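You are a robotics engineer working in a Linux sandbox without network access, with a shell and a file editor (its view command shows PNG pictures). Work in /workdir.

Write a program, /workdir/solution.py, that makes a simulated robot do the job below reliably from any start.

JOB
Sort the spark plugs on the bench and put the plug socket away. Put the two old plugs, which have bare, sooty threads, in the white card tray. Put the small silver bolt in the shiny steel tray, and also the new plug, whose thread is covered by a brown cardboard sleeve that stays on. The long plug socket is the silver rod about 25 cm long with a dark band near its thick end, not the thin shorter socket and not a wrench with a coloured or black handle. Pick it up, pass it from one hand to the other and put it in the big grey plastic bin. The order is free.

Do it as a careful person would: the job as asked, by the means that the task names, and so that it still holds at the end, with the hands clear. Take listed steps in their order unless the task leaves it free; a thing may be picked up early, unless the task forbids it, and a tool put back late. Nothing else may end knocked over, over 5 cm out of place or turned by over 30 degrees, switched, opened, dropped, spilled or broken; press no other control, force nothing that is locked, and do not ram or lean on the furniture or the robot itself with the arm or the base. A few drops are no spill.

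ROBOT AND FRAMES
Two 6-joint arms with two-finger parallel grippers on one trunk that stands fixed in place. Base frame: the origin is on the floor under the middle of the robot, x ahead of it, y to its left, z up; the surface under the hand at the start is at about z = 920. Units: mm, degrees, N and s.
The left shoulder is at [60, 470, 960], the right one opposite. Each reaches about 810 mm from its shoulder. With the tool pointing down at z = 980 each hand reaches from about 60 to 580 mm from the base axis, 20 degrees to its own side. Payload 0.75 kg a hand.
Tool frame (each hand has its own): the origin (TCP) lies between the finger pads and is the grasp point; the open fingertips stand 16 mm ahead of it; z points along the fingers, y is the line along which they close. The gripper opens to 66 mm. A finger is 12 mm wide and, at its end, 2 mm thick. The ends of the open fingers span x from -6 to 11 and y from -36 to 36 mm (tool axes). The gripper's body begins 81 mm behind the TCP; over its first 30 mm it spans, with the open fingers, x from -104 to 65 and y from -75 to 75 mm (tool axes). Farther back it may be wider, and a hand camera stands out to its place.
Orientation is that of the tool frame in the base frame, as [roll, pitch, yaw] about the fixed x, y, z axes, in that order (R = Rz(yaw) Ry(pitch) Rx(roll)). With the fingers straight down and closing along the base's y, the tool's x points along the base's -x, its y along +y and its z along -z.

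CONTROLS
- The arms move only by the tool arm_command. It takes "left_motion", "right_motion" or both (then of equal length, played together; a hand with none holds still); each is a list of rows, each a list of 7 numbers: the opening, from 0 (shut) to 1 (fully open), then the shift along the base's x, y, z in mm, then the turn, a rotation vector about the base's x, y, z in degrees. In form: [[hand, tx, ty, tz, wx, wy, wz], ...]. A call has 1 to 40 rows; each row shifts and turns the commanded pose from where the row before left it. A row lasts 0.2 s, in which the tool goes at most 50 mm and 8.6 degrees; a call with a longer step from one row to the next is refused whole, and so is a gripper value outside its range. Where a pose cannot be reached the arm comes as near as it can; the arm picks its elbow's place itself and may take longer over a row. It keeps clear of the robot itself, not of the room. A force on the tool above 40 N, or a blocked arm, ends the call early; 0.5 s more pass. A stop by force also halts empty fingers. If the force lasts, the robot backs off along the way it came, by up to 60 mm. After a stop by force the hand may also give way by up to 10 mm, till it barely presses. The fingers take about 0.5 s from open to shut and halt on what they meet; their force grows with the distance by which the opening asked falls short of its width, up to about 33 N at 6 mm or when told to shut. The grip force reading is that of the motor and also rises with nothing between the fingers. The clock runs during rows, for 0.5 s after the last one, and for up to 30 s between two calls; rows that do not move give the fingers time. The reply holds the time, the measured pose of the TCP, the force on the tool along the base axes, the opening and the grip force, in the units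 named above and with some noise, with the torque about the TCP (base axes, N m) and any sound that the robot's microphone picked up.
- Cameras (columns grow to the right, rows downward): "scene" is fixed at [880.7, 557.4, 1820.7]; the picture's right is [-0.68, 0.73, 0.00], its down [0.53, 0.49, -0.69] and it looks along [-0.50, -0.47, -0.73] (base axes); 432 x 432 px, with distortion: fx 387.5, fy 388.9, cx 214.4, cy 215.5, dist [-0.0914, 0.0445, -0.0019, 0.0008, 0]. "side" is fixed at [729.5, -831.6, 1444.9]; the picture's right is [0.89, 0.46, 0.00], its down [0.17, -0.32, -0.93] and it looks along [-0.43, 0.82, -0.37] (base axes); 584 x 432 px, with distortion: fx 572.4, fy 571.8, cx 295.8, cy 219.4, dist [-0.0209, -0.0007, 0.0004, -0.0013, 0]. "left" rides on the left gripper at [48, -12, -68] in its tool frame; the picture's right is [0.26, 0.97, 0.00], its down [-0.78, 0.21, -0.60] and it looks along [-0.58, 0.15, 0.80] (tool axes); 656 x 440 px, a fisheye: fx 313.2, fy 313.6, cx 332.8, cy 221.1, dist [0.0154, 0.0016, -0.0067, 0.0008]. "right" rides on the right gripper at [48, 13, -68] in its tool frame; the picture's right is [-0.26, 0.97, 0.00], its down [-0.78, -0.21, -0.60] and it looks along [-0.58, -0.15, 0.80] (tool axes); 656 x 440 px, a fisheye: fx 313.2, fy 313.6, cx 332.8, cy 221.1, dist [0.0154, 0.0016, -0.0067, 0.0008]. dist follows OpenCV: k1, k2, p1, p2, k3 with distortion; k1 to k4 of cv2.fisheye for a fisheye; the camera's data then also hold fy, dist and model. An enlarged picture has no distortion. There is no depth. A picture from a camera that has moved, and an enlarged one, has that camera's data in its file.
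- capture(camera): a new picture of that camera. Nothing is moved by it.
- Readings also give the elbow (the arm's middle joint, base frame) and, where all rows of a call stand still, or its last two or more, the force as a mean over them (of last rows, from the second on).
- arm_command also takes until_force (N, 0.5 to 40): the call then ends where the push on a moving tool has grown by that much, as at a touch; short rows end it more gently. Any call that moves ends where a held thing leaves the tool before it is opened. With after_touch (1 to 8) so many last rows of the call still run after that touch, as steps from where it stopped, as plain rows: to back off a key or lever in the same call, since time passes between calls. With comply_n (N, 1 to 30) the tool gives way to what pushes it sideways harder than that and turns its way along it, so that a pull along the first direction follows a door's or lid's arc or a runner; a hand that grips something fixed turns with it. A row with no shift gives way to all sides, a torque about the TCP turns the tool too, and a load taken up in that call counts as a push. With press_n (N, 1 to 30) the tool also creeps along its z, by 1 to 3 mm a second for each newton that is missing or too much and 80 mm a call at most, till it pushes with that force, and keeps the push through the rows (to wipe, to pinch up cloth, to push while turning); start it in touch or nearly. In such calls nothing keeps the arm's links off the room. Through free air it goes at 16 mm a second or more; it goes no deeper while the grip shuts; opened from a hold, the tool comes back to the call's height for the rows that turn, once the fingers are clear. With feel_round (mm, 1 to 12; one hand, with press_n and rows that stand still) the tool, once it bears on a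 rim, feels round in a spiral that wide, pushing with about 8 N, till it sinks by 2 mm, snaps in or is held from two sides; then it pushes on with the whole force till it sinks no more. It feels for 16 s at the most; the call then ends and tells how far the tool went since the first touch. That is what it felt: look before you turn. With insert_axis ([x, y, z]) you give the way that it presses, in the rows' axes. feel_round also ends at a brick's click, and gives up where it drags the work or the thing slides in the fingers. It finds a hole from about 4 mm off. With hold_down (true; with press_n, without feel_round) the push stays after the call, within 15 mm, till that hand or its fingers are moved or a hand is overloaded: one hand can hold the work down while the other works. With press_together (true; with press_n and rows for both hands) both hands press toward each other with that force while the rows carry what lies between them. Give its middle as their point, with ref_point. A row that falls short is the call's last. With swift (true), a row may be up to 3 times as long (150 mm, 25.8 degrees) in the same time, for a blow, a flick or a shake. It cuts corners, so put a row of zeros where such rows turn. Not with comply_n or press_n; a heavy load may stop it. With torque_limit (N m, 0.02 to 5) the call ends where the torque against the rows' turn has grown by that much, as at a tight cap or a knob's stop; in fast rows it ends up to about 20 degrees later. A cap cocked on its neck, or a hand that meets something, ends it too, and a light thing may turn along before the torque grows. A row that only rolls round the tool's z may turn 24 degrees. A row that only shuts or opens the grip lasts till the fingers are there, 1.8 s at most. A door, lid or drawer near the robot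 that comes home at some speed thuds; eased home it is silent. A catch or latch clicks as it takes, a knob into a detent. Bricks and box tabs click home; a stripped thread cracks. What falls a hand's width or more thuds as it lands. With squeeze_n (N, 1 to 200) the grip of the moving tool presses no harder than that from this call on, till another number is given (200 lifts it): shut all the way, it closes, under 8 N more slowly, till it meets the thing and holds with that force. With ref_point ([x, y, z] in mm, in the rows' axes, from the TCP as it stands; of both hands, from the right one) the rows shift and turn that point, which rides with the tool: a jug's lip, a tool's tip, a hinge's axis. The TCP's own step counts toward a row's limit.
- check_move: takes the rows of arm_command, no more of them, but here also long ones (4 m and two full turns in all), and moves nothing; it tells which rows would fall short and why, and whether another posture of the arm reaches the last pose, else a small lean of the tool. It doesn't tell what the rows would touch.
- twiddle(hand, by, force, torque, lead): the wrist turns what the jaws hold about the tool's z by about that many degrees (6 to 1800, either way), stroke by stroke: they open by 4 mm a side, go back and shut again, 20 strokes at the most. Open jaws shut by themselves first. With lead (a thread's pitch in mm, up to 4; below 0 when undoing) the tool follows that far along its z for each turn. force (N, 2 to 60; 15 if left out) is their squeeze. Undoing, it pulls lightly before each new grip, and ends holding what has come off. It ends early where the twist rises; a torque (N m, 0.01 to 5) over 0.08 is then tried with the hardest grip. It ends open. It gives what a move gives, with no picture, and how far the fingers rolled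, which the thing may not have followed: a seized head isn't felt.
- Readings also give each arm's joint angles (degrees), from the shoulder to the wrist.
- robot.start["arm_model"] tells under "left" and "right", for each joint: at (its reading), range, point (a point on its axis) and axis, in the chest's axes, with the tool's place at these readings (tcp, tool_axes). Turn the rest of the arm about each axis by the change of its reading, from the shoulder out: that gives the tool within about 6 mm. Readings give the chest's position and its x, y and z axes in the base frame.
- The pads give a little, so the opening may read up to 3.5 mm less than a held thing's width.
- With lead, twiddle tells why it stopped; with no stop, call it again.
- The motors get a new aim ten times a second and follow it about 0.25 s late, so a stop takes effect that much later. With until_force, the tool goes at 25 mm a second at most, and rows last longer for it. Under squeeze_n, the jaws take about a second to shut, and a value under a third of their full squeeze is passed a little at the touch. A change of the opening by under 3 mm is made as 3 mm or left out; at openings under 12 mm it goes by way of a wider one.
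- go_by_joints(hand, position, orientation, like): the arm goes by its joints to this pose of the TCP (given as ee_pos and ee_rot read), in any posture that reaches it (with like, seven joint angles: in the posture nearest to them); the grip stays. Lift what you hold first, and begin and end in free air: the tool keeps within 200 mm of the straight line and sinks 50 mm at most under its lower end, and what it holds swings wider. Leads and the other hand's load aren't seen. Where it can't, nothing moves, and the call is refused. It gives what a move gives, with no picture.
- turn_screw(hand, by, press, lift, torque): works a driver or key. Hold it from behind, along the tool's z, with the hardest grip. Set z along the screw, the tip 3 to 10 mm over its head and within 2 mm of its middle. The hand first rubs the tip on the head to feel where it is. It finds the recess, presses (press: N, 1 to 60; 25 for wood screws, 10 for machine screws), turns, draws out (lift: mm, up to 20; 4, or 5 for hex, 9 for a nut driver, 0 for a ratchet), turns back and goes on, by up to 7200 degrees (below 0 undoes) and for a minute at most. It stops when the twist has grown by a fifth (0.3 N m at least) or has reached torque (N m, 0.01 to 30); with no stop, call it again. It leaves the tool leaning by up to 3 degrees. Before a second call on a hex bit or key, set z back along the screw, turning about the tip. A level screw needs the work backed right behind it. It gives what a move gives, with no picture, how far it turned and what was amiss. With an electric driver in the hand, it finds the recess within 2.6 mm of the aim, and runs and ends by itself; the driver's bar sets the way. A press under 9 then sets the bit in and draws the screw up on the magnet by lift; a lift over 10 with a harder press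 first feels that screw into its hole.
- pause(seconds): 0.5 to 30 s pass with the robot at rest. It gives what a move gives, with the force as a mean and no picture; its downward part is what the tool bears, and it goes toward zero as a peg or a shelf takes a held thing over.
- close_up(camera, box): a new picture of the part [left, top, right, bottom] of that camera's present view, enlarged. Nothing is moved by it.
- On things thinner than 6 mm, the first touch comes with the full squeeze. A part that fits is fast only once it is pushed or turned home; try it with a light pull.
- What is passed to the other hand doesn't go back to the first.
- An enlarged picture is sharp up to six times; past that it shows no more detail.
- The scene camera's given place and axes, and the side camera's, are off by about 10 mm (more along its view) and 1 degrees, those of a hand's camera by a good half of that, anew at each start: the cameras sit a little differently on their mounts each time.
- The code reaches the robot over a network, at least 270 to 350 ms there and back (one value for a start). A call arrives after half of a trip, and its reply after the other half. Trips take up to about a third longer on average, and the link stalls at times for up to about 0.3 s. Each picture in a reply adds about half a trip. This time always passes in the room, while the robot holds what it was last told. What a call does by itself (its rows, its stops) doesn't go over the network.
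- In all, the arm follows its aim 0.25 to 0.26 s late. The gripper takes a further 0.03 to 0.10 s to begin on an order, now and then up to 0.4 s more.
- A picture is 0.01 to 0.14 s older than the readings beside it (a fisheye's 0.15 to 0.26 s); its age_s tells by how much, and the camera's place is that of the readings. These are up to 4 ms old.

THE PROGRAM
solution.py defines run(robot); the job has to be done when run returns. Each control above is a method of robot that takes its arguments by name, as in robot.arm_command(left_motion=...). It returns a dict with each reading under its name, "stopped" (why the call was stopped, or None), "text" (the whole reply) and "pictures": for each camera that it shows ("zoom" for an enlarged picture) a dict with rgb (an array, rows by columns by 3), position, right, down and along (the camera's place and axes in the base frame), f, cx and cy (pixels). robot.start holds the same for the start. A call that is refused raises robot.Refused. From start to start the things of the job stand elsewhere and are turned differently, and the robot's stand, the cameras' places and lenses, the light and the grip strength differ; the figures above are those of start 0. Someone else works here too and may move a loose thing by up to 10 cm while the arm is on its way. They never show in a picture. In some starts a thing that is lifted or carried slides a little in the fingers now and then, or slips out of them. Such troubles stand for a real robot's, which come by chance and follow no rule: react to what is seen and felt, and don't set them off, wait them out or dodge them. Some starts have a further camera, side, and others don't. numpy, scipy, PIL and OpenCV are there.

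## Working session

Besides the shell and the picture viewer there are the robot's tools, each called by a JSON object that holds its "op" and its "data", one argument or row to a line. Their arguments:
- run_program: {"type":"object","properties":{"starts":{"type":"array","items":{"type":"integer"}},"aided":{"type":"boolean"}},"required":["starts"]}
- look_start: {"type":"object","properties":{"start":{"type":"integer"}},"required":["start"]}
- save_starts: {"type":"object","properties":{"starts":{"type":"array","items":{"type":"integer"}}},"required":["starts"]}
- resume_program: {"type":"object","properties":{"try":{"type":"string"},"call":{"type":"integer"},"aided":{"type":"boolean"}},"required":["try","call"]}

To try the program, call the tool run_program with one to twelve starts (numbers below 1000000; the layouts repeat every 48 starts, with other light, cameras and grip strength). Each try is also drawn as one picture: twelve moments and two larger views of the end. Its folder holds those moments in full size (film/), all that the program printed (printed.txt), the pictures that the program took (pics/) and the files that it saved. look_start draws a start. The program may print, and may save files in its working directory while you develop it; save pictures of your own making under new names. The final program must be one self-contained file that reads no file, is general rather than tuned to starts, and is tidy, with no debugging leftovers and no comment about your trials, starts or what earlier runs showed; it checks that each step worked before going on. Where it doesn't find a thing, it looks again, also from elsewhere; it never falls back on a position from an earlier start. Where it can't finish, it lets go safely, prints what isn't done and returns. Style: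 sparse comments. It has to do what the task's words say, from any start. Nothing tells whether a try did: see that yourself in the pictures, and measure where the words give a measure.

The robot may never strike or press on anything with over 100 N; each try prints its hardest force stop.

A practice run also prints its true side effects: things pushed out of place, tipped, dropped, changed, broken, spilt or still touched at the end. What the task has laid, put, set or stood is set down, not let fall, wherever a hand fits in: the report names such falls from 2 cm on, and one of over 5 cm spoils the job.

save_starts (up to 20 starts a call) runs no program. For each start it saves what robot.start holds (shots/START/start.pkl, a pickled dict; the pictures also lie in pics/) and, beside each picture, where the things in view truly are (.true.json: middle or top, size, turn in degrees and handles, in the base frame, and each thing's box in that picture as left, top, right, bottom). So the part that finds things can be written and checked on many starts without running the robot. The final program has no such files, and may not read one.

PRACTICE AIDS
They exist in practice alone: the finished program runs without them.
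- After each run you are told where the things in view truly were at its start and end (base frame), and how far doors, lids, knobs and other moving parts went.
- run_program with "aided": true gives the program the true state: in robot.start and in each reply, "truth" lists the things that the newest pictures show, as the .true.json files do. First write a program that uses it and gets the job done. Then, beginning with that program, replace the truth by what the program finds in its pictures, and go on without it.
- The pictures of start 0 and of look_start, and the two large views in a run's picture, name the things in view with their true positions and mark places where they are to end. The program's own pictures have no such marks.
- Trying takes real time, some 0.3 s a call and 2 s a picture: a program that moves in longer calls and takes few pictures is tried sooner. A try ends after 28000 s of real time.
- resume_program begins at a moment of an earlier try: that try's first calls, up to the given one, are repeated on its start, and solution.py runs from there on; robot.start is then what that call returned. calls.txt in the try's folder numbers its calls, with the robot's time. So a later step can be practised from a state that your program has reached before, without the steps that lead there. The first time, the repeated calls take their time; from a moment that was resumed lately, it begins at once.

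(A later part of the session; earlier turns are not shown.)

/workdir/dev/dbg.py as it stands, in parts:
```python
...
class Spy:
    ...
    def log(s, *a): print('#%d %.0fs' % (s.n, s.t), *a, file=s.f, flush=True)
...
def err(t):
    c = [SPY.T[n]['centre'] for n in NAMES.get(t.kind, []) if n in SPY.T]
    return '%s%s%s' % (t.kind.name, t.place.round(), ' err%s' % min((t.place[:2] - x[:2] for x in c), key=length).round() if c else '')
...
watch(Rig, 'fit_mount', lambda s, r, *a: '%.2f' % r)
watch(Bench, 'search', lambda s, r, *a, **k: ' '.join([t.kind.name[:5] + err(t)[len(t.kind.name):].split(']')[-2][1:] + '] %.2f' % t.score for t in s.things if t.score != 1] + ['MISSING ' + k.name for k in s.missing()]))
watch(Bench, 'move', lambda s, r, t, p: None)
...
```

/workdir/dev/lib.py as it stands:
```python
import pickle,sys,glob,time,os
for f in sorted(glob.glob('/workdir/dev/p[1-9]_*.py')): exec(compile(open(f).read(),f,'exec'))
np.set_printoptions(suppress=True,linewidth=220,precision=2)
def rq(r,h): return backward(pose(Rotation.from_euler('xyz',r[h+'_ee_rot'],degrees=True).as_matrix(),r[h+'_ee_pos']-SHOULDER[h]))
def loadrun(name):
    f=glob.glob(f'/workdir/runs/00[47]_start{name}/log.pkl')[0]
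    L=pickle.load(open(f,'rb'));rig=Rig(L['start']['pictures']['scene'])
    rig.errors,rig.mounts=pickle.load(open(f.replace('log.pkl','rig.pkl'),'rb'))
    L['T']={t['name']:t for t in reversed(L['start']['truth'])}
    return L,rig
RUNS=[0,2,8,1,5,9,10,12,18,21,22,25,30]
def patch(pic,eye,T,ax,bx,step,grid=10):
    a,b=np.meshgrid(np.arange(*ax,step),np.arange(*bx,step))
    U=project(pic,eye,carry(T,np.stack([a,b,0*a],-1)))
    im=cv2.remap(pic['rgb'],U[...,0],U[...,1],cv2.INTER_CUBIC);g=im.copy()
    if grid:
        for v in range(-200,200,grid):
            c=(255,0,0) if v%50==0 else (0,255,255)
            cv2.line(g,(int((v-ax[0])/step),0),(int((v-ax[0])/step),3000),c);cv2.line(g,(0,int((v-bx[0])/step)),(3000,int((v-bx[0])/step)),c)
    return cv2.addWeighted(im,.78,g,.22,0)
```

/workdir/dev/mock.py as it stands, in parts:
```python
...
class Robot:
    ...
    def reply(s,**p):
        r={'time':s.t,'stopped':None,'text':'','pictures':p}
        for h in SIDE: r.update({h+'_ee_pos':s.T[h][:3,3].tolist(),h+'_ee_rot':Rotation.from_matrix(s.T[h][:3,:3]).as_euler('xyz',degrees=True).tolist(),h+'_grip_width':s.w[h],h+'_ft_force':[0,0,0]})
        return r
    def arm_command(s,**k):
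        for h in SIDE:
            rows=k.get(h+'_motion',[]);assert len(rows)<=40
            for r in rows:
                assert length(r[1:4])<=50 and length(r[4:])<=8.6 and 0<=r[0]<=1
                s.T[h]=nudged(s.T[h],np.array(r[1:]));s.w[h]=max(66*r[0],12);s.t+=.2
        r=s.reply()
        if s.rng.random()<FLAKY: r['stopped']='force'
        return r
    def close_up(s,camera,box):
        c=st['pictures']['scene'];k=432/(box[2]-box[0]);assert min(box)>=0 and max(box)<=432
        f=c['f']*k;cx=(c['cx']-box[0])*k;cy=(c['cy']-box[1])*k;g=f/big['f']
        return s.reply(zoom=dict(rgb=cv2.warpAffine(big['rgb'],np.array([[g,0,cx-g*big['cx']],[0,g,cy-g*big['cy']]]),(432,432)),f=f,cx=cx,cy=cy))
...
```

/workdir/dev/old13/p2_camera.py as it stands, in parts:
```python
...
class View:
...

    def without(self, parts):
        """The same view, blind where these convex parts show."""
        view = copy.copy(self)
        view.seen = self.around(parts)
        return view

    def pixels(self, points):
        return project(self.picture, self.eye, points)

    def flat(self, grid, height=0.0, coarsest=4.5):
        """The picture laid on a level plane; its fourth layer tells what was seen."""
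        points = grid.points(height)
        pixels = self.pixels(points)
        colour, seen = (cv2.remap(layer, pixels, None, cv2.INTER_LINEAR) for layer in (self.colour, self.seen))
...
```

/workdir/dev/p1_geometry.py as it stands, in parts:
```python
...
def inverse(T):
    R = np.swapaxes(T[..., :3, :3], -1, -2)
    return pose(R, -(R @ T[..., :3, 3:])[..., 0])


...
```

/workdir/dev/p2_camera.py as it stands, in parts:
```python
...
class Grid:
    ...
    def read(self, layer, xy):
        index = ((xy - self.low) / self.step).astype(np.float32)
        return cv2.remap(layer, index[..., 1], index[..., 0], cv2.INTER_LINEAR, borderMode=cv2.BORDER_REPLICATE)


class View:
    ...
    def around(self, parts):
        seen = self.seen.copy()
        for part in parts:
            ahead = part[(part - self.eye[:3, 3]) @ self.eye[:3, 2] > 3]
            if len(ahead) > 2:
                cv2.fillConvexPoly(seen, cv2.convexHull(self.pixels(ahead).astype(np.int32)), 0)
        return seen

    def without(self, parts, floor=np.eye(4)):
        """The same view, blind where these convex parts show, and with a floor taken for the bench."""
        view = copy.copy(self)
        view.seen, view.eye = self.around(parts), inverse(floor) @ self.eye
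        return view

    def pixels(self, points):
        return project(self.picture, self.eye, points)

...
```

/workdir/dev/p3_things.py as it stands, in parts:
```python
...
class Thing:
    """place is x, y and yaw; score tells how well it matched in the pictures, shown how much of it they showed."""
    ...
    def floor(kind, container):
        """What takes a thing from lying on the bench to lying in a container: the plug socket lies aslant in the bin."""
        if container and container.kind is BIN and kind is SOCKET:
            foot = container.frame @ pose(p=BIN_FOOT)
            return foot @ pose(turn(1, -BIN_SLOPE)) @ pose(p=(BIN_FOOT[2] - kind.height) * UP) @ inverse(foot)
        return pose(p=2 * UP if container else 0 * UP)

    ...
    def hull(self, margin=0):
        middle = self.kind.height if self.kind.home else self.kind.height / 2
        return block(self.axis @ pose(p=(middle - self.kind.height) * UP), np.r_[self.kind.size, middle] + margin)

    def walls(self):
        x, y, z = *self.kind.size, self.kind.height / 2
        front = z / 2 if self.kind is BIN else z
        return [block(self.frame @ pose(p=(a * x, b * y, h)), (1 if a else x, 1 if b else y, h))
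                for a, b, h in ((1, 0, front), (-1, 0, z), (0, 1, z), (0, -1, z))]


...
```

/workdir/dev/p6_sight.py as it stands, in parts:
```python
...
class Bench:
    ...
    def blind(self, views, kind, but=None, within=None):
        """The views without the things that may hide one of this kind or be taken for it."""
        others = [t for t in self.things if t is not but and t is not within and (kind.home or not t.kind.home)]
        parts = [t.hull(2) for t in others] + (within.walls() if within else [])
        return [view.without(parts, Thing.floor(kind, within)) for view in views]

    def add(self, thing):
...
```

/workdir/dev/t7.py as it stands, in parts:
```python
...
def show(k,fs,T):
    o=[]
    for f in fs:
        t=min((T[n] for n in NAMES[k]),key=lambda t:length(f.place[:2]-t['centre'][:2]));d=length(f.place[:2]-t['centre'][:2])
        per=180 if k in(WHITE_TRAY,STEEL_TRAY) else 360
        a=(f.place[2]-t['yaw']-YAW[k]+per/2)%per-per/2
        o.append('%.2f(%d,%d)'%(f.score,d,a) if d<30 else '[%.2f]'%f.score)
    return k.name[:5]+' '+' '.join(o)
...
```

```bash
cd /workdir/dev; sed -i "s/h+'_ft_force':\[0,0,0\]})/h+'_ft_force':[0,0,0],h+'_joint angles':[0]*7})/" mock.py; python3 - <<'E'
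s=open('/workdir/dev/mock.py').read()
s=s.replace("    def close_up(","    def pause(s,seconds): return s.reply()\n    def close_up(").replace("def arm_command(s,**k):","def arm_command(s,until_force=None,**k):")
open('/workdir/dev/mock.py','w').write(s)
E
export OMP_NUM_THREADS=1 OPENBLAS_NUM_THREADS=1; timeout 280 python3 mock.py 0 2>&1 | tail -5; cut -c1-170 /tmp/mock0/log.txt | grep -v 'from_hand\|route' | head -50; tail -12 /tmp/mock0/log.txt | cut -c1-170
```

```text
Setback: the plug socket is out of reach.
Setback: the plug socket is out of reach.
Setback: the plug socket is out of reach.
Setback: the plug socket is out of reach.
Not done: the plug socket isn't known to be in the bin.
#24 10s search binerr[ 2. -7.] 0.62 whiteerr[ 7. -9.] 0.92 steelerr[ 11. -10.] 0.95 plug err[15. -8.] 0.82 new perr[15. -9.] 0.94 old perr[12. -8.] 0.89 old perr[10. -8.]
#26 12s look_at [ 431. -232.] 1 
#26 12s locate bin[ 418. -227.   85.] err[-11.  -2.] 0.28 shown 0.75 moved 13 
#30 19s locate new plug[375. 241. 357.] err[ 10. -11.] 0.89 shown 1.00 moved 5 
#33 20s locate new plug[375. 242. 356.] err[ 10. -10.] 0.87 shown 0.97 moved 1 
#33 20s approach left new plug cost 0.5 [ -7.   7. 180.   1.  -1. -15.  -1.   8.   2. -15.] miss [0.2 0.3 0.1] 
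#34 21s grip left 0 pad [369.5 241.7 918.6]
#38 23s check_hold left w 12.0 held err[ -4.  11. -84.] slope 89/92 
#41 31s locate steel tray[568. 292. 264.] err[ 10. -10.] 0.87 shown 0.87 moved 2 
#41 31s locate plug socket[448. 403.  86.] err[ 19. -22.] 0.69 shown 0.61 moved 13 
#44 32s locate steel tray[570. 291. 264.] err[ 12. -11.] 0.90 shown 0.88 moved 2 
#44 32s approach left steel tray cost 0.3 [ -1. -14.   0.   7.   0.  -7.] miss [0.1 0.1 0. ] (1.6s)
#44 32s check_hold left w 12.0 held err[-189.  -42.  -38.] slope 90/92 
#46 33s grip left 23 pad [555.6 300.4 924.4]
#50 36s grip left 66 pad [ 548.9  307.3 1016.5]
#53 36s locate steel tray[569. 292. 264.] err[ 11. -10.] 0.96 shown 0.80 moved 1 
#53 36s locate new plug[510. 253. 224.] err[145.   1.] 0.63 shown 0.89 in moved 61 
#56 43s locate bolt[425. 174.  32.] err[ 10. -10.] 0.94 shown 1.00 moved 4 
#59 44s locate bolt[427. 174.  37.] err[ 12. -10.] 0.81 shown 0.99 moved 2 
#59 44s approach left bolt cost 0.1 [ -5.   7. 180.   0.  -4.   1.  53.   1.  -5. -15.] miss [0.  0.1 0. ] (1.6s)
#60 45s grip left 0 pad [421.1 172.1 918.6]
#63 47s check_hold left w 12.0 held err[ -5.  13. -79.] slope 90/81 
#66 49s locate steel tray[569. 292. 264.] err[ 11. -10.] 0.96 shown 0.85 moved 1 
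#69 50s locate steel tray[569. 291. 264.] err[ 11. -11.] 0.96 shown 0.72 moved 1 
#69 50s approach left steel tray cost 0.0 [-3.  1. 98. -1. -5. -6.] miss [-0.1 -0.2  0. ] (1.0s)
#69 50s check_hold left w 12.0 held err[-156. -111.  -36.] slope 85/81 
#71 51s grip left 23 pad [566.6 294.8 923.2]
#74 53s grip left 66 pad [ 555.7  295.4 1011.3]
#77 54s locate steel tray[569. 292. 264.] err[ 11. -10.] 0.96 shown 0.84 moved 0 
#77 54s locate bolt[563. 284.  40.] err[148. 100.] 0.06 shown 0.84 in moved 13 
#79 58s look_at [571. 295.] 1 
#79 58s locate bolt[562. 288.  47.] err[147. 104.] 0.07 shown 0.74 in moved 11 
#79 58s PRINT The bolt was set down in the steel tray, but doesn't show clearly there.
#82 61s locate old plug[363.  91.  -5.] err[ -2. -10.] 0.83 shown 0.97 moved 11 
#85 62s locate old plug[359.  91.  -4.] err[ -6. -10.] 0.79 shown 0.97 moved 5 
#85 62s approach left old plug cost 2.5 [ -4. -20.   0.  -2.  -9.  16.  -1.  22.  -7.  -0.] miss [-0.   0.   0.1] (1.0s)
#86 63s grip left 0 pad [362.   91.4 920. ]
#89 65s check_hold left w 12.0 held err[ 20.   6. -76.] slope 90/92 
#92 69s locate white tray[554.  58. 273.] err[-0. -9.] 0.79 shown 0.93 moved 7 
#95 70s locate white tray[561.  57. 275.] err[  7. -10.] 0.93 shown 0.74 moved 8 
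#95 70s approach left white tray cost 1.9 [-8. 16. -0. 22. -7. -9.] miss [-0.   0.   0.1] (1.2s)
#95 70s check_hold left w 12.0 held err[-184.  -36.  -47.] slope 83/92 
#97 71s grip left 23 pad [571.4  67.9 929.6]
#101 74s grip left 66 pad [ 551.2   92.5 1014.4]
#104 74s locate white tray[562.  58. 274.] err[ 8. -9.] 0.92 shown 0.81 moved 8 
#104 74s locate old plug[582.  71. -88.] err[197.  40.] 0.13 shown 1.00 in moved 6 
#106 77s look_at [577.  68.] 1 
#106 77s locate old plug[578.  72. -88.] err[193.  41.] 0.13 shown 1.00 in moved 4 
#106 77s PRINT The old plug was set down in the white tray, but doesn't show clearly there.
#109 79s locate old plug[381.  21.  -5.] err[ -4. -10.] 0.87 shown 0.95 moved 14 
#259 161s search binerr[ 1. -7.] 0.62 whiteerr[  7. -10.] 0.92 steelerr[ 11. -10.] 0.95 plug err[14. -8.] 0.82 
#259 161s PRINT Setback: the plug socket is out of reach.
#270 161s locate plug socket[444. 417.  89.] err[15. -8.] 0.82 shown 1.00 moved 0 
#270 161s search binerr[ 1. -7.] 0.62 whiteerr[ 7. -9.] 0.92 steelerr[ 11. -10.] 0.95 plug err[15. -8.] 0.82 
#270 161s PRINT Setback: the plug socket is out of reach.
#281 161s locate plug socket[443. 417.  89.] err[14. -8.] 0.82 shown 1.00 moved 0 
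#281 161s search binerr[ 1. -7.] 0.62 whiteerr[ 7. -9.] 0.92 steelerr[ 11. -10.] 0.95 plug err[14. -8.] 0.82 
#281 161s PRINT Setback: the plug socket is out of reach.
#292 161s locate plug socket[443. 417.  89.] err[14. -8.] 0.82 shown 1.00 moved 0 
#292 161s search binerr[ 1. -7.] 0.62 whiteerr[ 7. -9.] 0.92 steelerr[ 11. -10.] 0.95 plug err[14. -8.] 0.82 
#292 161s PRINT Not done: the plug socket isn't known to be in the bin.
#292 161s end cpu 68 wall 66
```

```bash
cd /workdir/dev; cat > ed.py <<'E'
def sub(f,a,b,n=1):
    s=open(f).read(); assert s.count(a)>=1,(f,a); open(f,'w').write(s.replace(a,b) if n==0 else s.replace(a,b,n))
def cut(f,a,b,new):
    s=open(f).read(); i=s.index(a); j=s.index(b,i) if b else len(s); open(f,'w').write(s[:i]+new+s[j:])
P1,P2,P3,P4,P5,P6,P7='p1_geometry.py p2_camera.py p3_things.py p4_plan.py p5_arm.py p6_sight.py p7_job.py'.split()
E
python3 - <<'E'
exec(open('ed.py').read())
cut(P2,'    def without(','    def pixels(','''    def without(self, parts):
        """The same view, blind where these convex parts show."""
        view = copy.copy(self)
        view.seen = self.around(parts)
        return view

    def into(self, hull, walls, floor):
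        """The view into a container, with its floor taken for the bench."""
        view = self.without(walls)
        view.seen, view.eye = view.seen & ~self.around([hull]), inverse(floor) @ self.eye
        return view

''')
sub(P6,'''        parts = [t.hull(2) for t in others] + (within.walls() if within else [])
        return [view.without(parts, Thing.floor(kind, within)) for view in views]
''','''        views = [view.without([t.hull(2) for t in others]) for view in views]
        return [view.into(within.hull(5), within.walls(), Thing.floor(kind, within)) for view in views] if within else views
''')
sub('dbg.py',"t.kind.name[:5] + err(t)[len(t.kind.name):].split(']')[-2][1:] + '] %.2f' % t.score for t in s.things if t.score != 1]","t.kind.name[:5] + ' %.2f' % t.score + err(t).split('err')[-1].replace('.', '').replace('  ', ' ') for t in s.things if t.score != 1]")
E
./build.sh dbg.py
```

```text
1798 ../solution.py
```

{"op": "run_program", "data": {
  "starts": [22,1,2,10,12,18],
  "aided": true
}}

```text
start 22: the program ran to its end; ended at 1344 s after 662 calls; force stops 1, the hardest at 40 N; side effects: old plug on the floor; coil bolt was dropped, not set down; coil bolt was let fall 9 cm into its place; picture: runs/014_start22/film.png
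truly, at the start (base frame, mm): old number 1 spark plug middle [465.0, 1.0, 927.0], turned -90.0 degrees; white card tray middle [650.0, -21.0, 935.0], turned 175.0 degrees; old number 2 spark plug middle [485.0, -69.0, 927.0], turned -90.0 degrees; coil bolt middle [515.0, 84.0, 925.0], turned -90.0 degrees; steel parts tray middle [635.0, 254.0, 932.0], turned -175.0 degrees; new spark plug middle [465.0, 152.0, 927.0], turned -87.0 degrees; long spark plug socket middle [529.0, 325.0, 929.0], turned 0.0 degrees; parts bin middle [506.0, -258.0, 982.0], turned 175.0 degrees; cardboard plug sleeve middle [497.0, 151.0, 929.0], turned -87.0 degrees
truly, at the end (base frame, mm): old number 1 spark plug middle [629.0, -39.0, 931.0], turned -71.0 degrees; white card tray middle [648.0, -24.0, 935.0], turned 177.0 degrees; old number 2 spark plug middle [568.0, -92.0, 7.0], turned 65.0 degrees; coil bolt middle [600.0, 229.0, 929.0], turned -69.0 degrees; steel parts tray middle [635.0, 255.0, 932.0], turned -175.0 degrees; new spark plug middle [631.0, 241.0, 931.0], turned 91.0 degrees; long spark plug socket middle [529.0, -244.0, 968.0], turned -156.0 degrees; parts bin middle [506.0, -258.0, 982.0], turned 175.0 degrees
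truly, parts that move: end flap turns from 0 (shut) to 170 (open) degrees: 100 at the start, 100 to 100 on the way, 100 at the end; end flap turns from 0 (shut) to 170 (open) degrees: 100 at the start, 100 to 100 on the way, 100 at the end; end flap turns from 0 (shut) to 170 (open) degrees: 130 at the start, 130 to 130 on the way, 130 at the end; end flap turns from 0 (shut) to 170 (open) degrees: 0 at the start, 0 to 0 on the way, 0 at the end
Setback: the left arm was stopped (stopped in row 4 (left hand): the held thing left the tool; the commanded pose is now the measured one).
Setback: the left arm was stopped (stopped in row 1 (left hand): the force on the tool passed its limit at 40 N (the readings are from after the stop); the commanded pose is now the measured one).
Setback: the right arm was stopped (stopped in row 6 (right hand): the held thing left the tool; the commanded pose is now the measured one).
Setback: the left arm was stopped (stopped in row 11 (left hand): the held thing left the tool; the commanded pose is now the measured one).
Setback: the old plug is out of reach.
Setback: the old plug is out of reach.
Setback: the old plug is out of reach.
Setback: the old plug is out of reach.
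Setback: the old plug is out of reach.
Setback: the old plug is out of reach.
Setback: the old plug is out of reach.
Not done: the bolt isn't known to be in the steel tray.
Not done: the old plug isn't known to be in the white tray.

start 1: the program ran to its end; ended at 546 s after 314 calls; force stops 0; side effects: none; picture: runs/014_start1/film.png
truly, at the start (base frame, mm): old number 1 spark plug middle [365.0, 101.0, 927.0], turned -90.0 degrees; white card tray middle [504.0, 68.0, 935.0], turned 92.0 degrees; old number 2 spark plug middle [385.0, 31.0, 927.0], turned -90.0 degrees; coil bolt middle [415.0, 184.0, 925.0], turned -90.0 degrees; steel parts tray middle [545.0, 344.0, 932.0], turned 71.0 degrees; new spark plug middle [365.0, 252.0, 927.0], turned -87.0 degrees; long spark plug socket middle [429.0, 425.0, 929.0], turned 0.0 degrees; parts bin middle [389.0, -165.0, 982.0], turned -157.0 degrees; cardboard plug sleeve middle [397.0, 251.0, 929.0], turned -87.0 degrees; number 2 plug box middle [610.0, -470.0, 932.0], turned 80.0 degrees; end flap middle [621.0, -408.0, 947.0], turned to 100.0 degrees (shut 0.0, open 170.0); cardboard plug sleeve middle [614.0, -304.0, 927.0], turned -150.0 degrees; end flap middle [669.0, -403.0, 953.0], turned to 130.0 degrees (shut 0.0, open 170.0); cardboard plug sleeve middle [573.0, -230.0, 927.0], turned -80.0 degrees
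truly, at the end (base frame, mm): old number 1 spark plug middle [514.0, 75.0, 931.0], turned -173.0 degrees; white card tray middle [497.0, 71.0, 935.0], turned 92.0 degrees; old number 2 spark plug middle [489.0, 81.0, 931.0], turned 172.0 degrees; coil bolt middle [550.0, 342.0, 929.0], turned 71.0 degrees; steel parts tray middle [543.0, 348.0, 932.0], turned 71.0 degrees; new spark plug middle [527.0, 352.0, 931.0], turned 166.0 degrees; long spark plug socket middle [623.0, -2.0, 930.0], turned -11.0 degrees; parts bin middle [410.0, -135.0, 982.0], turned -165.0 degrees; cardboard plug sleeve middle [516.0, 322.0, 933.0], turned 166.0 degrees
truly, parts that move: end flap turns from 0 (shut) to 170 (open) degrees: 100 at the start, 100 to 100 on the way, 100 at the end; end flap turns from 0 (shut) to 170 (open) degrees: 130 at the start, 130 to 130 on the way, 130 at the end; end flap turns from 0 (shut) to 170 (open) degrees: 100 at the start, 100 to 100 on the way, 100 at the end; blue ratchet reverse lever turns from -25 (shut) to 25 (open) degrees: 25 at the start, 25 to 25 on the way, 25 at the end
Setback: the right arm was stopped (stopped in row 3 (right hand): the arm was blocked (forearm on something outside); the commanded pose is now the measured one).
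Setback: the plug socket isn't in the right hand.
Setback: the plug socket isn't in the right hand.
Setback: the plug socket is out of reach.
Setback: the plug socket is out of reach.
Setback: the plug socket is out of reach.
Setback: the plug socket is out of reach.
Setback: the plug socket is out of reach.
Not done: the plug socket isn't known to be in the bin.
Not done: the plug socket wasn't passed from hand to hand.

start 2: the program ran to its end; ended at 537 s after 317 calls; force stops 9, the hardest at 40 N; side effects: none; picture: runs/014_start2/film.png
truly, at the start (base frame, mm): old number 1 spark plug middle [465.0, 1.0, 927.0], turned -90.0 degrees; white card tray middle [629.0, -33.0, 935.0], turned -79.0 degrees; old number 2 spark plug middle [485.0, -69.0, 927.0], turned -90.0 degrees; coil bolt middle [515.0, 84.0, 925.0], turned -90.0 degrees; steel parts tray middle [647.0, 305.0, 932.0], turned -102.0 degrees; new spark plug middle [465.0, 152.0, 927.0], turned -87.0 degrees; long spark plug socket middle [529.0, 325.0, 929.0], turned 0.0 degrees; parts bin middle [550.0, -220.0, 982.0], turned -90.0 degrees; cardboard plug sleeve middle [497.0, 151.0, 929.0], turned -87.0 degrees
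truly, at the end (base frame, mm): old number 1 spark plug middle [655.0, -41.0, 931.0], turned -157.0 degrees; white card tray middle [629.0, -34.0, 935.0], turned -78.0 degrees; old number 2 spark plug middle [631.0, -11.0, 937.0], turned 23.0 degrees; coil bolt middle [631.0, 309.0, 929.0], turned 115.0 degrees; steel parts tray middle [647.0, 305.0, 932.0], turned -103.0 degrees; new spark plug middle [662.0, 309.0, 931.0], turned -20.0 degrees; long spark plug socket middle [540.0, -226.0, 967.0], turned 1.0 degrees; parts bin middle [551.0, -221.0, 982.0], turned -90.0 degrees
truly, parts that move: end flap turns from 0 (shut) to 170 (open) degrees: 100 at the start, 100 to 100 on the way, 100 at the end; end flap turns from 0 (shut) to 170 (open) degrees: 100 at the start, 100 to 100 on the way, 100 at the end; end flap turns from 0 (shut) to 170 (open) degrees: 130 at the start, 130 to 130 on the way, 130 at the end
Setback: the right arm was stopped (stopped in row 1 (right hand): the force on the tool passed its limit at 40 N (the readings are from after the stop); the commanded pose is now the measured one).
Setback: the white tray is out of reach.
Setback: the old plug meets something over the white tray.
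Done: the plugs and the bolt are in their trays, and the plug socket is in the bin.

start 10: the program ran to its end; ended at 444 s after 341 calls; force stops 25, the hardest at 40 N; side effects: none; picture: runs/014_start10/film.png
truly, at the start (base frame, mm): old number 1 spark plug middle [365.0, 101.0, 927.0], turned -90.0 degrees; white card tray middle [524.0, 141.0, 935.0], turned 70.0 degrees; old number 2 spark plug middle [385.0, 31.0, 927.0], turned -90.0 degrees; coil bolt middle [415.0, 184.0, 925.0], turned -90.0 degrees; steel parts tray middle [541.0, 349.0, 932.0], turned -5.0 degrees; new spark plug middle [365.0, 252.0, 927.0], turned -87.0 degrees; long spark plug socket middle [429.0, 425.0, 929.0], turned 0.0 degrees; parts bin middle [400.0, -82.0, 982.0], turned 84.0 degrees; cardboard plug sleeve middle [397.0, 251.0, 929.0], turned -87.0 degrees; number 2 plug box middle [610.0, -470.0, 932.0], turned 80.0 degrees; end flap middle [621.0, -408.0, 947.0], turned to 100.0 degrees (shut 0.0, open 170.0); cardboard plug sleeve middle [614.0, -304.0, 927.0], turned -150.0 degrees; end flap middle [669.0, -403.0, 953.0], turned to 130.0 degrees (shut 0.0, open 170.0); cardboard plug sleeve middle [573.0, -230.0, 927.0], turned -80.0 degrees
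truly, at the end (base frame, mm): old number 1 spark plug middle [539.0, 145.0, 931.0], turned -16.0 degrees; white card tray middle [522.0, 142.0, 935.0], turned 70.0 degrees; old number 2 spark plug middle [507.0, 143.0, 931.0], turned 4.0 degrees; coil bolt middle [540.0, 337.0, 929.0], turned -77.0 degrees; steel parts tray middle [541.0, 349.0, 932.0], turned -5.0 degrees; new spark plug middle [541.0, 366.0, 931.0], turned 90.0 degrees; long spark plug socket middle [606.0, -122.0, 930.0], turned 16.0 degrees; parts bin middle [400.0, -82.0, 982.0], turned 84.0 degrees; cardboard plug sleeve middle [509.0, 369.0, 933.0], turned 89.0 degrees; number 2 plug box middle [610.0, -470.0, 932.0], turned 80.0 degrees; end flap middle [621.0, -408.0, 947.0], turned to 100.0 degrees (shut 0.0, open 170.0)
truly, parts that move: end flap turns from 0 (shut) to 170 (open) degrees: 100 at the start, 100 to 100 on the way, 100 at the end; end flap turns from 0 (shut) to 170 (open) degrees: 130 at the start, 130 to 130 on the way, 130 at the end; end flap turns from 0 (shut) to 170 (open) degrees: 100 at the start, 100 to 100 on the way, 100 at the end; blue ratchet square drive turns from 0 (shut) to 360 (open) degrees: 0 at the start, 0 to 0 on the way, 0 at the end; blue ratchet reverse lever turns from -25 (shut) to 25 (open) degrees: 25 at the start, 25 to 25 on the way, 25 at the end; end flap turns from 0 (shut) to 170 (open) degrees: 0 at the start, 0 to 0 on the way, 0 at the end
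Setback: the right arm was stopped (stopped in row 4 (right hand): the force on the tool passed its limit at 40 N (the readings are from after the stop); the commanded pose is now the measured one).
Setback: the right arm was stopped (stopped in row 3 (right hand): the force on the tool passed its limit at 40 N (the readings are from after the stop); the commanded pose is now the measured one).
Setback: the right arm was stopped (stopped in row 3 (right hand): the force on the tool passed its limit at 40 N (the readings are from after the stop); the commanded pose is now the measured one).
Setback: the right arm was stopped (stopped in row 3 (right hand): the force on the tool passed its limit at 40 N (the readings are from after the stop); the commanded pose is now the measured one).
Setback: the right arm was stopped (stopped in row 5 (right hand): the force on the tool passed its limit at 40 N (the readings are from after the stop); the commanded pose is now the measured one).
Setback: no free place for the plug socket.
Setback: no free place for the plug socket.
Setback: the right arm was stopped (out of reach).
Not done: the plug socket isn't known to be in the bin.

start 12: the program ran to its end; ended at 514 s after 373 calls; force stops 0; side effects: none; picture: runs/014_start12/film.png
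truly, at the start (base frame, mm): old number 1 spark plug middle [465.0, 1.0, 927.0], turned -90.0 degrees; white card tray middle [632.0, 18.0, 935.0], turned -6.0 degrees; old number 2 spark plug middle [485.0, -69.0, 927.0], turned -90.0 degrees; coil bolt middle [515.0, 84.0, 925.0], turned -90.0 degrees; steel parts tray middle [652.0, 277.0, 932.0], turned -88.0 degrees; new spark plug middle [465.0, 152.0, 927.0], turned -87.0 degrees; long spark plug socket middle [529.0, 325.0, 929.0], turned 0.0 degrees; parts bin middle [503.0, -348.0, 982.0], turned -20.0 degrees; cardboard plug sleeve middle [497.0, 151.0, 929.0], turned -87.0 degrees
truly, at the end (base frame, mm): old number 1 spark plug middle [613.0, 1.0, 931.0], turned -102.0 degrees; white card tray middle [633.0, 19.0, 935.0], turned -6.0 degrees; old number 2 spark plug middle [619.0, 30.0, 931.0], turned -117.0 degrees; coil bolt middle [630.0, 276.0, 929.0], turned -124.0 degrees; steel parts tray middle [649.0, 277.0, 932.0], turned -88.0 degrees; new spark plug middle [662.0, 288.0, 931.0], turned -4.0 degrees; long spark plug socket middle [514.0, 118.0, 930.0], turned -172.0 degrees; parts bin middle [504.0, -347.0, 982.0], turned -21.0 degrees
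truly, parts that move: end flap turns from 0 (shut) to 170 (open) degrees: 100 at the start, 100 to 100 on the way, 100 at the end; end flap turns from 0 (shut) to 170 (open) degrees: 100 at the start, 100 to 100 on the way, 100 at the end; end flap turns from 0 (shut) to 170 (open) degrees: 130 at the start, 130 to 130 on the way, 130 at the end; end flap turns from 0 (shut) to 170 (open) degrees: 0 at the start, 0 to 0 on the way, 0 at the end
Setback: the plug socket meets something over the bin.
Setback: the plug socket meets something over the bin.
Setback: the plug socket meets something over the bin.
Setback: no free place for the plug socket.
Setback: no free place for the plug socket.
Setback: no free place for the plug socket.
Setback: the plug socket doesn't show where it was.
Setback: the plug socket doesn't show where it was.
Not done: the plug socket isn't known to be in the bin.

start 18: the program ran to its end; ended at 242 s after 148 calls; force stops 9, the hardest at 47 N; side effects: none; picture: runs/014_start18/film.png
truly, at the start (base frame, mm): old number 1 spark plug middle [365.0, 101.0, 927.0], turned -90.0 degrees; white card tray middle [526.0, 151.0, 935.0], turned -174.0 degrees; old number 2 spark plug middle [385.0, 31.0, 927.0], turned -90.0 degrees; coil bolt middle [415.0, 184.0, 925.0], turned -90.0 degrees; steel parts tray middle [556.0, 414.0, 932.0], turned 100.0 degrees; new spark plug middle [365.0, 252.0, 927.0], turned -87.0 degrees; long spark plug socket middle [429.0, 425.0, 929.0], turned 0.0 degrees; parts bin middle [359.0, -131.0, 982.0], turned 2.0 degrees; cardboard plug sleeve middle [397.0, 251.0, 929.0], turned -87.0 degrees; number 2 plug box middle [610.0, -470.0, 932.0], turned 80.0 degrees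; end flap middle [621.0, -408.0, 947.0], turned to 100.0 degrees (shut 0.0, open 170.0); cardboard plug sleeve middle [614.0, -304.0, 927.0], turned -150.0 degrees; end flap middle [669.0, -403.0, 953.0], turned to 130.0 degrees (shut 0.0, open 170.0); cardboard plug sleeve middle [573.0, -230.0, 927.0], turned -80.0 degrees
truly, at the end (base frame, mm): old number 1 spark plug middle [521.0, 137.0, 931.0], turned 102.0 degrees; white card tray middle [525.0, 154.0, 935.0], turned -174.0 degrees; old number 2 spark plug middle [385.0, 31.0, 927.0], turned -90.0 degrees; coil bolt middle [565.0, 416.0, 929.0], turned -94.0 degrees; steel parts tray middle [552.0, 412.0, 932.0], turned 100.0 degrees; new spark plug middle [540.0, 409.0, 931.0], turned 14.0 degrees; long spark plug socket middle [429.0, 425.0, 929.0], turned 0.0 degrees; parts bin middle [367.0, -155.0, 982.0], turned 4.0 degrees; cardboard plug sleeve middle [573.0, -230.0, 927.0], turned -80.0 degrees; cardboard plug sleeve middle [614.0, -304.0, 927.0], turned -150.0 degrees; number 2 plug box middle [610.0, -470.0, 932.0], turned 80.0 degrees; cardboard plug sleeve middle [534.0, 440.0, 933.0], turned 14.0 degrees; ignition coil middle [807.0, 189.0, 932.0], turned -82.0 degrees
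truly, parts that move: end flap turns from 0 (shut) to 170 (open) degrees: 100 at the start, 100 to 100 on the way, 100 at the end; end flap turns from 0 (shut) to 170 (open) degrees: 130 at the start, 130 to 130 on the way, 130 at the end; end flap turns from 0 (shut) to 170 (open) degrees: 100 at the start, 100 to 100 on the way, 100 at the end
Setback: the left arm was stopped (stopped in row 3 (left hand): the force on the tool passed its limit at 40 N (the readings are from after the stop); the commanded pose is now the measured one).
Setback: the left arm was stopped (stopped in row 3 (left hand): the force on the tool passed its limit at 43 N (the readings are from after the stop); the commanded pose is now the measured one).
Setback: the left arm was stopped (stopped in row 4 (left hand): the force on the tool passed its limit at 44 N (the readings are from after the stop); the commanded pose is now the measured one).
Setback: the left arm was stopped (stopped in row 4 (left hand): the force on the tool passed its limit at 46 N (the readings are from after the stop); the commanded pose is now the measured one).
Setback: the left arm was stopped (stopped in row 4 (left hand): the force on the tool passed its limit at 47 N (the readings are from after the stop); the commanded pose is now the measured one).
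Setback: the left arm was stopped (stopped in row 4 (left hand): the force on the tool passed its limit at 47 N (the readings are from after the stop); the commanded pose is now the measured one).
Setback: the left arm was stopped (stopped in row 4 (left hand): the force on the tool passed its limit at 41 N (the readings are from after the stop); the commanded pose is now the measured one).
Setback: the left arm was stopped (stopped in row 3 (left hand): the force on the tool passed its limit at 44 N (the readings are from after the stop); the commanded pose is now the measured one).
The left hand isn't clear: the left arm was stopped (stopped in row 4 (left hand): the force on the tool passed its limit at 45 N (the readings are from after the stop); the commanded pose is now the measured one).
Not done: the plug socket isn't known to be in the bin.
Not done: the old plug isn't known to be in the white tray.
Not done: the plug socket wasn't passed from hand to hand.
```

```bash
cd /workdir; cat > dev/lg.sh <<'E'
#!/bin/bash
# lg.sh run from to
awk -v a=${2:-0} -v b=${3:-9999} '{n=substr($1,2)+0; if ($1 ~ /^#/ && (n<a || n>b)) next; print}' /workdir/runs/$1/log.txt | grep -v "fit_mount\|grip .* 66 \|from_hand [a-z]* fit [^h]*$\|route bent${4:+\|$4}" | sed 's/stopped in //; s/ (the readings are from after the stop)//; s/; the commanded pose is now the measured one//; s/the force on the tool passed its limit at/F/; s/\. / /g; s/\.\]/]/g; s/  */ /g; s/\[ /[/g; s/ ([0-9.]*s)$//' | cut -c1-190
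E
chmod +x dev/lg.sh; dev/lg.sh 014_start18 100 150 'PRINT'; tail -22 runs/014_start18/force.txt
```

```text
#100 156s grip left 0 pad [359.3 100.2 923 ]
#104 162s check_hold left w 14.5 held err[2 -0 -0] slope 90/92 
#108 171s from_hand left fit 0.84 1.7mm 0.2deg held err[5 -1 -0] slope 95/87 
#109 171s locate white tray[524 153 187] err[-2 2] 0.91 shown 0.87 moved 0 
#109 171s locate steel tray[548 411 280] err[-4 -1] 0.75 shown 0.61 moved 2 
#111 175s from_hand left fit 0.72 0.8mm 0.1deg held err[6 -0 -1] slope 93/89 
#112 175s locate white tray[524 152 187] err[-2 1] 0.88 shown 0.71 moved 1 
#113 178s approach left white tray cost 0.7 [8 14 0 14 4 -15] miss [0.3 0.4 -0.7]
#113 178s check_hold left w 14.5 held err[5 -1 -1] slope 94/88 
#115 181s grip left 26 pad [519.5 138 927.4]
#122 190s locate white tray[523 156 187] err[-2 2] 0.91 shown 0.86 moved 3 
#122 190s locate old plug[515 136 -175] err[-6 -1] 0.81 shown 1.00 in moved 5 
#123 200s truth moved parts bin [359.0, -131.0, 982.0] [351.0, -148.0, 982.0] 5.0 tilt 0 hands [351.2, 21.2, 1011.5] [244.9, -469.8, 1192.4]
#125 200s locate old plug[383 31 356] err[-2 0] 0.79 shown 1.00 moved 1 
#126 204s truth moved parts bin [351.0, -148.0, 982.0] [360.0, -151.0, 982.0] 4.0 tilt 0 hands [365.4, 17.0, 990.2] [244.9, -469.8, 1192.4]
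#128 204s locate old plug[384 31 356] err[-1 0] 0.81 shown 1.00 moved 0 
#129 207s !! ['row 3 (left hand): F 40 N; the commanded'] elbows 69.2 92.0
#131 211s truth moved parts bin [362.0, -152.0, 982.0] [369.0, -151.0, 982.0] 2.0 tilt 0 hands [384.1, 18.2, 995.1] [244.9, -469.8, 1192.4]
#134 215s !! ['row 3 (left hand): F 43 N; the commanded'] elbows 70.5 92.0
#136 219s !! ['row 4 (left hand): F 44 N; the commanded'] elbows 71.2 92.0
#138 223s !! ['row 4 (left hand): F 46 N; the commanded'] elbows 71.3 92.0
#140 227s !! ['row 4 (left hand): F 47 N; the commanded'] elbows 71.4 92.0
#142 231s !! ['row 4 (left hand): F 47 N; the commanded'] elbows 71.3 92.0
#144 235s !! ['row 4 (left hand): F 41 N; the commanded'] elbows 71.4 92.0
#146 239s truth moved parts bin [368.0, -150.0, 982.0] [363.0, -151.0, 982.0] 2.0 tilt 0 hands [377.6, 20.3, 990.9] [244.9, -469.8, 1192.4]
#147 240s !! ['row 3 (left hand): F 44 N; the commanded'] elbows 69.7 92.0
#147 240s truth moved parts bin [363.0, -151.0, 982.0] [366.0, -155.0, 982.0] 4.0 tilt 0 hands [377.0, 14.5, 989.9] [244.9, -469.9, 1192.4]
#148 242s !! ['row 4 (left hand): F 45 N; the commanded'] elbows 70.3 92.0
#148 242s end cpu 31 wall 375
114 left 35.7 31.1 0.0 66.4 0.7 63.1 42.9 1.7 -0.8 6.2
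115 left 35.7 31.4 0.0 68.8 0.7 59.9 42.6 -7.7 6.2 6.1
116 left 35.8 31.3 0.0 68.6 0.7 60.0 42.6 -3.6 2.1 -1.1
117 left 35.5 30.5 0.0 62.0 0.5 67.2 43.2 2.9 -2.4 -6.1
118 left 35.5 30.6 0.0 63.4 0.4 67.0 43.2 0.0 -2.5 5.6
119 left 35.3 26.4 0.0 59.3 0.6 74.2 42.8 0.8 -1.3 -7.0
120 left 35.3 26.4 0.0 59.1 0.7 74.3 42.8 7.3 -6.8 -1.6
123 left 66.3 28.3 0.0 63.1 -26.2 79.1 -114.5 -2.1 7.6 0.6
126 left 64.8 27.8 0.0 68.4 -26.5 70.2 -113.4 -0.9 -10.4 27.1
129 left 64.6 27.5 0.0 69.2 -26.6 68.2 -113.0 0.1 -0.8 0.1
131 left 63.1 27.6 0.0 68.6 -27.4 67.1 -113.2 -8.4 17.5 -4.2
132 left 63.2 27.1 0.0 70.5 -27.4 66.6 -110.4 10.3 -12.5 30.0
133 left 63.2 27.1 0.0 70.5 -27.6 66.9 -110.3 6.1 1.4 33.1
134 left 63.3 27.0 0.0 70.5 -27.7 67.2 -110.0 -0.3 -0.1 0.4
136 left 63.2 26.8 0.0 71.2 -28.0 64.9 -110.1 -1.9 2.2 -1.2
138 left 63.3 26.8 0.0 71.3 -28.0 65.2 -109.6 -1.1 -1.1 0.7
140 left 63.2 26.7 0.0 71.4 -27.8 65.1 -109.5 0.5 -0.9 2.3
142 left 63.2 26.7 0.0 71.3 -27.6 65.3 -109.6 1.0 -3.2 1.5
144 left 63.3 26.7 0.0 71.4 -27.9 65.3 -109.4 0.5 -1.3 1.7
146 left 63.5 27.7 0.0 68.6 -26.6 68.6 -115.0 -3.1 15.7 6.5
147 left 64.0 27.5 0.0 69.7 -27.9 66.4 -111.3 -4.0 8.1 -3.2
148 left 63.8 27.3 0.0 70.3 -27.5 65.0 -111.5 -0.9 2.4 -2.1
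```

View /workdir/runs/014_start18/film.png

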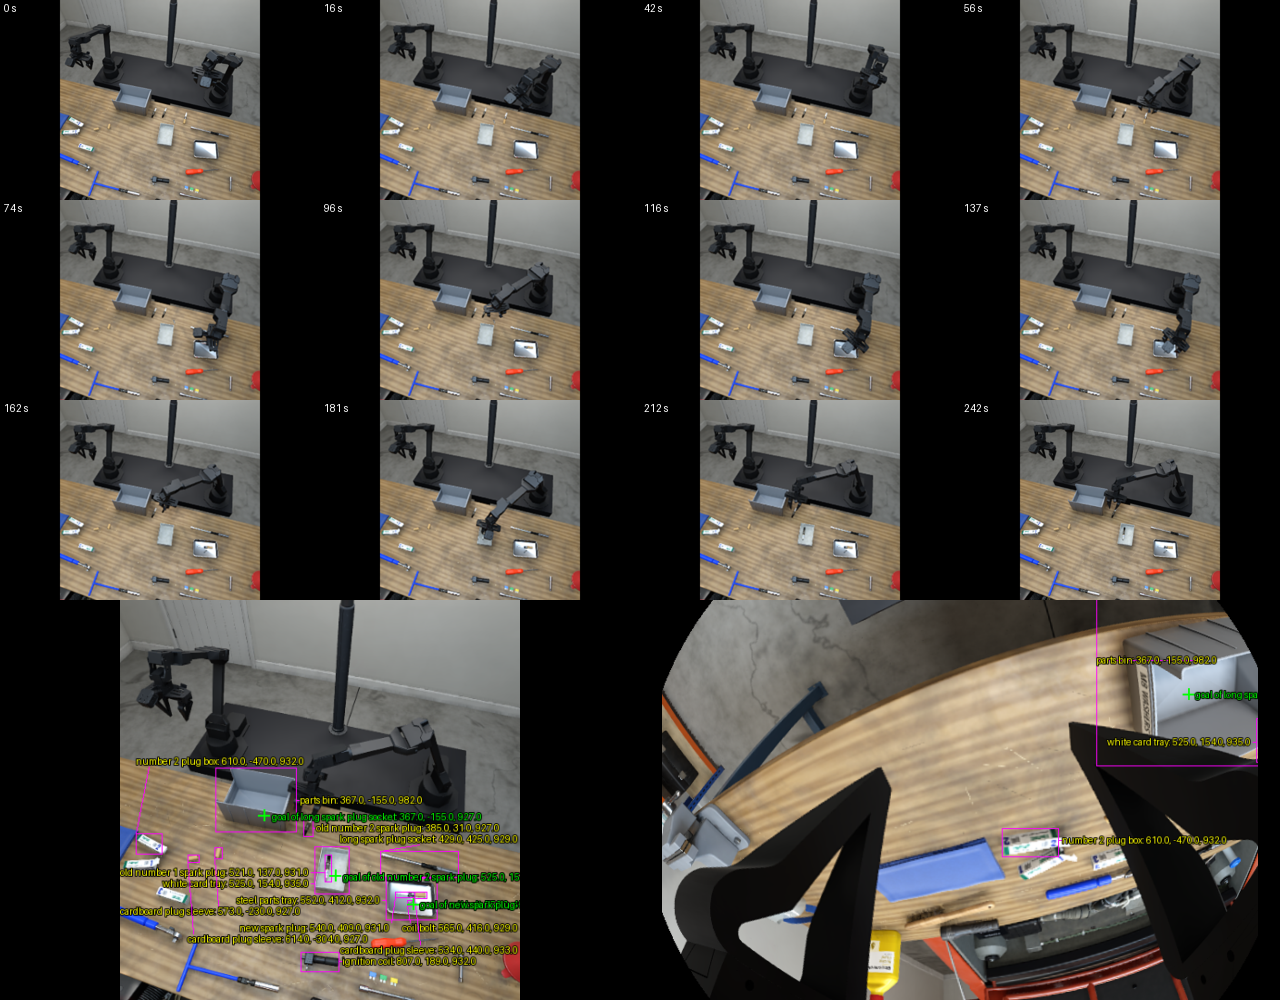

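```bash
cd /workdir; dev/lg.sh 014_start18 0 123 'PRINT\|check_hold\|from_hand\|grip' ; cd dev; python3 vw.py 014_start18 124 125
```

```text
#24 30s search bin 0.54[-82 545] white 0.91[0 2] steel 0.96[-1 2] plug 0.90[-4 2] new p 0.94[-2 1] old p 0.92[1 -0] old p 0.91[1 0] bolt 0.86[-4 -1]
#26 42s look_at [277 414] 1 
#26 42s locate bin[255 410 269] err[-104 541] 0.16 shown 0.85 moved 22 
#26 42s forget bin[277 414 269] err[-82 545] 
#30 51s locate new plug[362 251 -2] err[-3 -1] 0.94 shown 1.00 moved 2 
#34 57s locate new plug[362 252 0] err[-3 0] 0.92 shown 0.97 moved 1 
#36 61s approach left new plug cost 0.1 [-4 -1 180 0 -1 -15 -0 1 -0 -10] miss [-0.2 0.7 -1.8]
#45 74s locate steel tray[552 416 280] err[-4 2] 0.92 shown 0.86 moved 2 
#48 78s locate steel tray[552 415 280] err[-4 1] 0.93 shown 0.75 moved 1 
#49 80s approach left steel tray cost 0.1 [-0 -15 180 -1 1 -4] miss [0.3 -0.5 0.9]
#52 85s truth moved steel parts tray [556.0, 414.0, 932.0] [552.0, 413.0, 932.0] 100.0 tilt 0 hands [545.0, 404.7, 940.6] [245.8, -469.8, 1192.0]
#57 90s locate steel tray[548 414 280] err[-4 1] 0.91 shown 0.85 moved 4 
#57 90s locate new plug[535 408 96] err[-5 -2] 0.61 shown 1.00 in moved 3 
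#60 96s locate bolt[411 183 36] err[-4 -1] 0.93 shown 1.00 moved 2 
#63 99s locate bolt[413 184 36] err[-2 -0] 0.80 shown 0.99 moved 2 
#65 103s approach left bolt cost 0.2 [-5 -4 180 -0 2 16 -59 2 4 -15] miss [-1 -1.2 1 ]
#73 116s locate steel tray[549 414 281] err[-3 1] 0.95 shown 0.72 moved 0 
#76 120s locate steel tray[549 414 281] err[-3 1] 0.90 shown 0.67 moved 1 
#80 127s approach left steel tray cost 0.2 [0 15 -133 -0 4 -15] miss [1.6 -1 -0.4]
#89 137s locate steel tray[548 413 280] err[-4 1] 0.92 shown 0.74 moved 1 
#89 137s locate bolt[560 417 145] err[-5 1] 0.48 shown 0.87 in moved 2 
#92 145s locate old plug[363 101 356] err[-2 0] 0.88 shown 0.97 moved 1 
#95 148s locate old plug[363 101 356] err[-2 0] 0.85 shown 0.97 moved 0 
#98 153s approach left old plug cost 0.9 [-3 -8 180 -3 0 14 0 15 4 -13] miss [-1.6 -1 -0.5]
#109 171s locate white tray[524 153 187] err[-2 2] 0.91 shown 0.87 moved 0 
#109 171s locate steel tray[548 411 280] err[-4 -1] 0.75 shown 0.61 moved 2 
#112 175s locate white tray[524 152 187] err[-2 1] 0.88 shown 0.71 moved 1 
#113 178s approach left white tray cost 0.7 [8 14 0 14 4 -15] miss [0.3 0.4 -0.7]
#122 190s locate white tray[523 156 187] err[-2 2] 0.91 shown 0.86 moved 3 
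#122 190s locate old plug[515 136 -175] err[-6 -1] 0.81 shown 1.00 in moved 5 
#123 200s truth moved parts bin [359.0, -131.0, 982.0] [351.0, -148.0, 982.0] 5.0 tilt 0 hands [351.2, 21.2, 1011.5] [244.9, -469.8, 1192.4]
```

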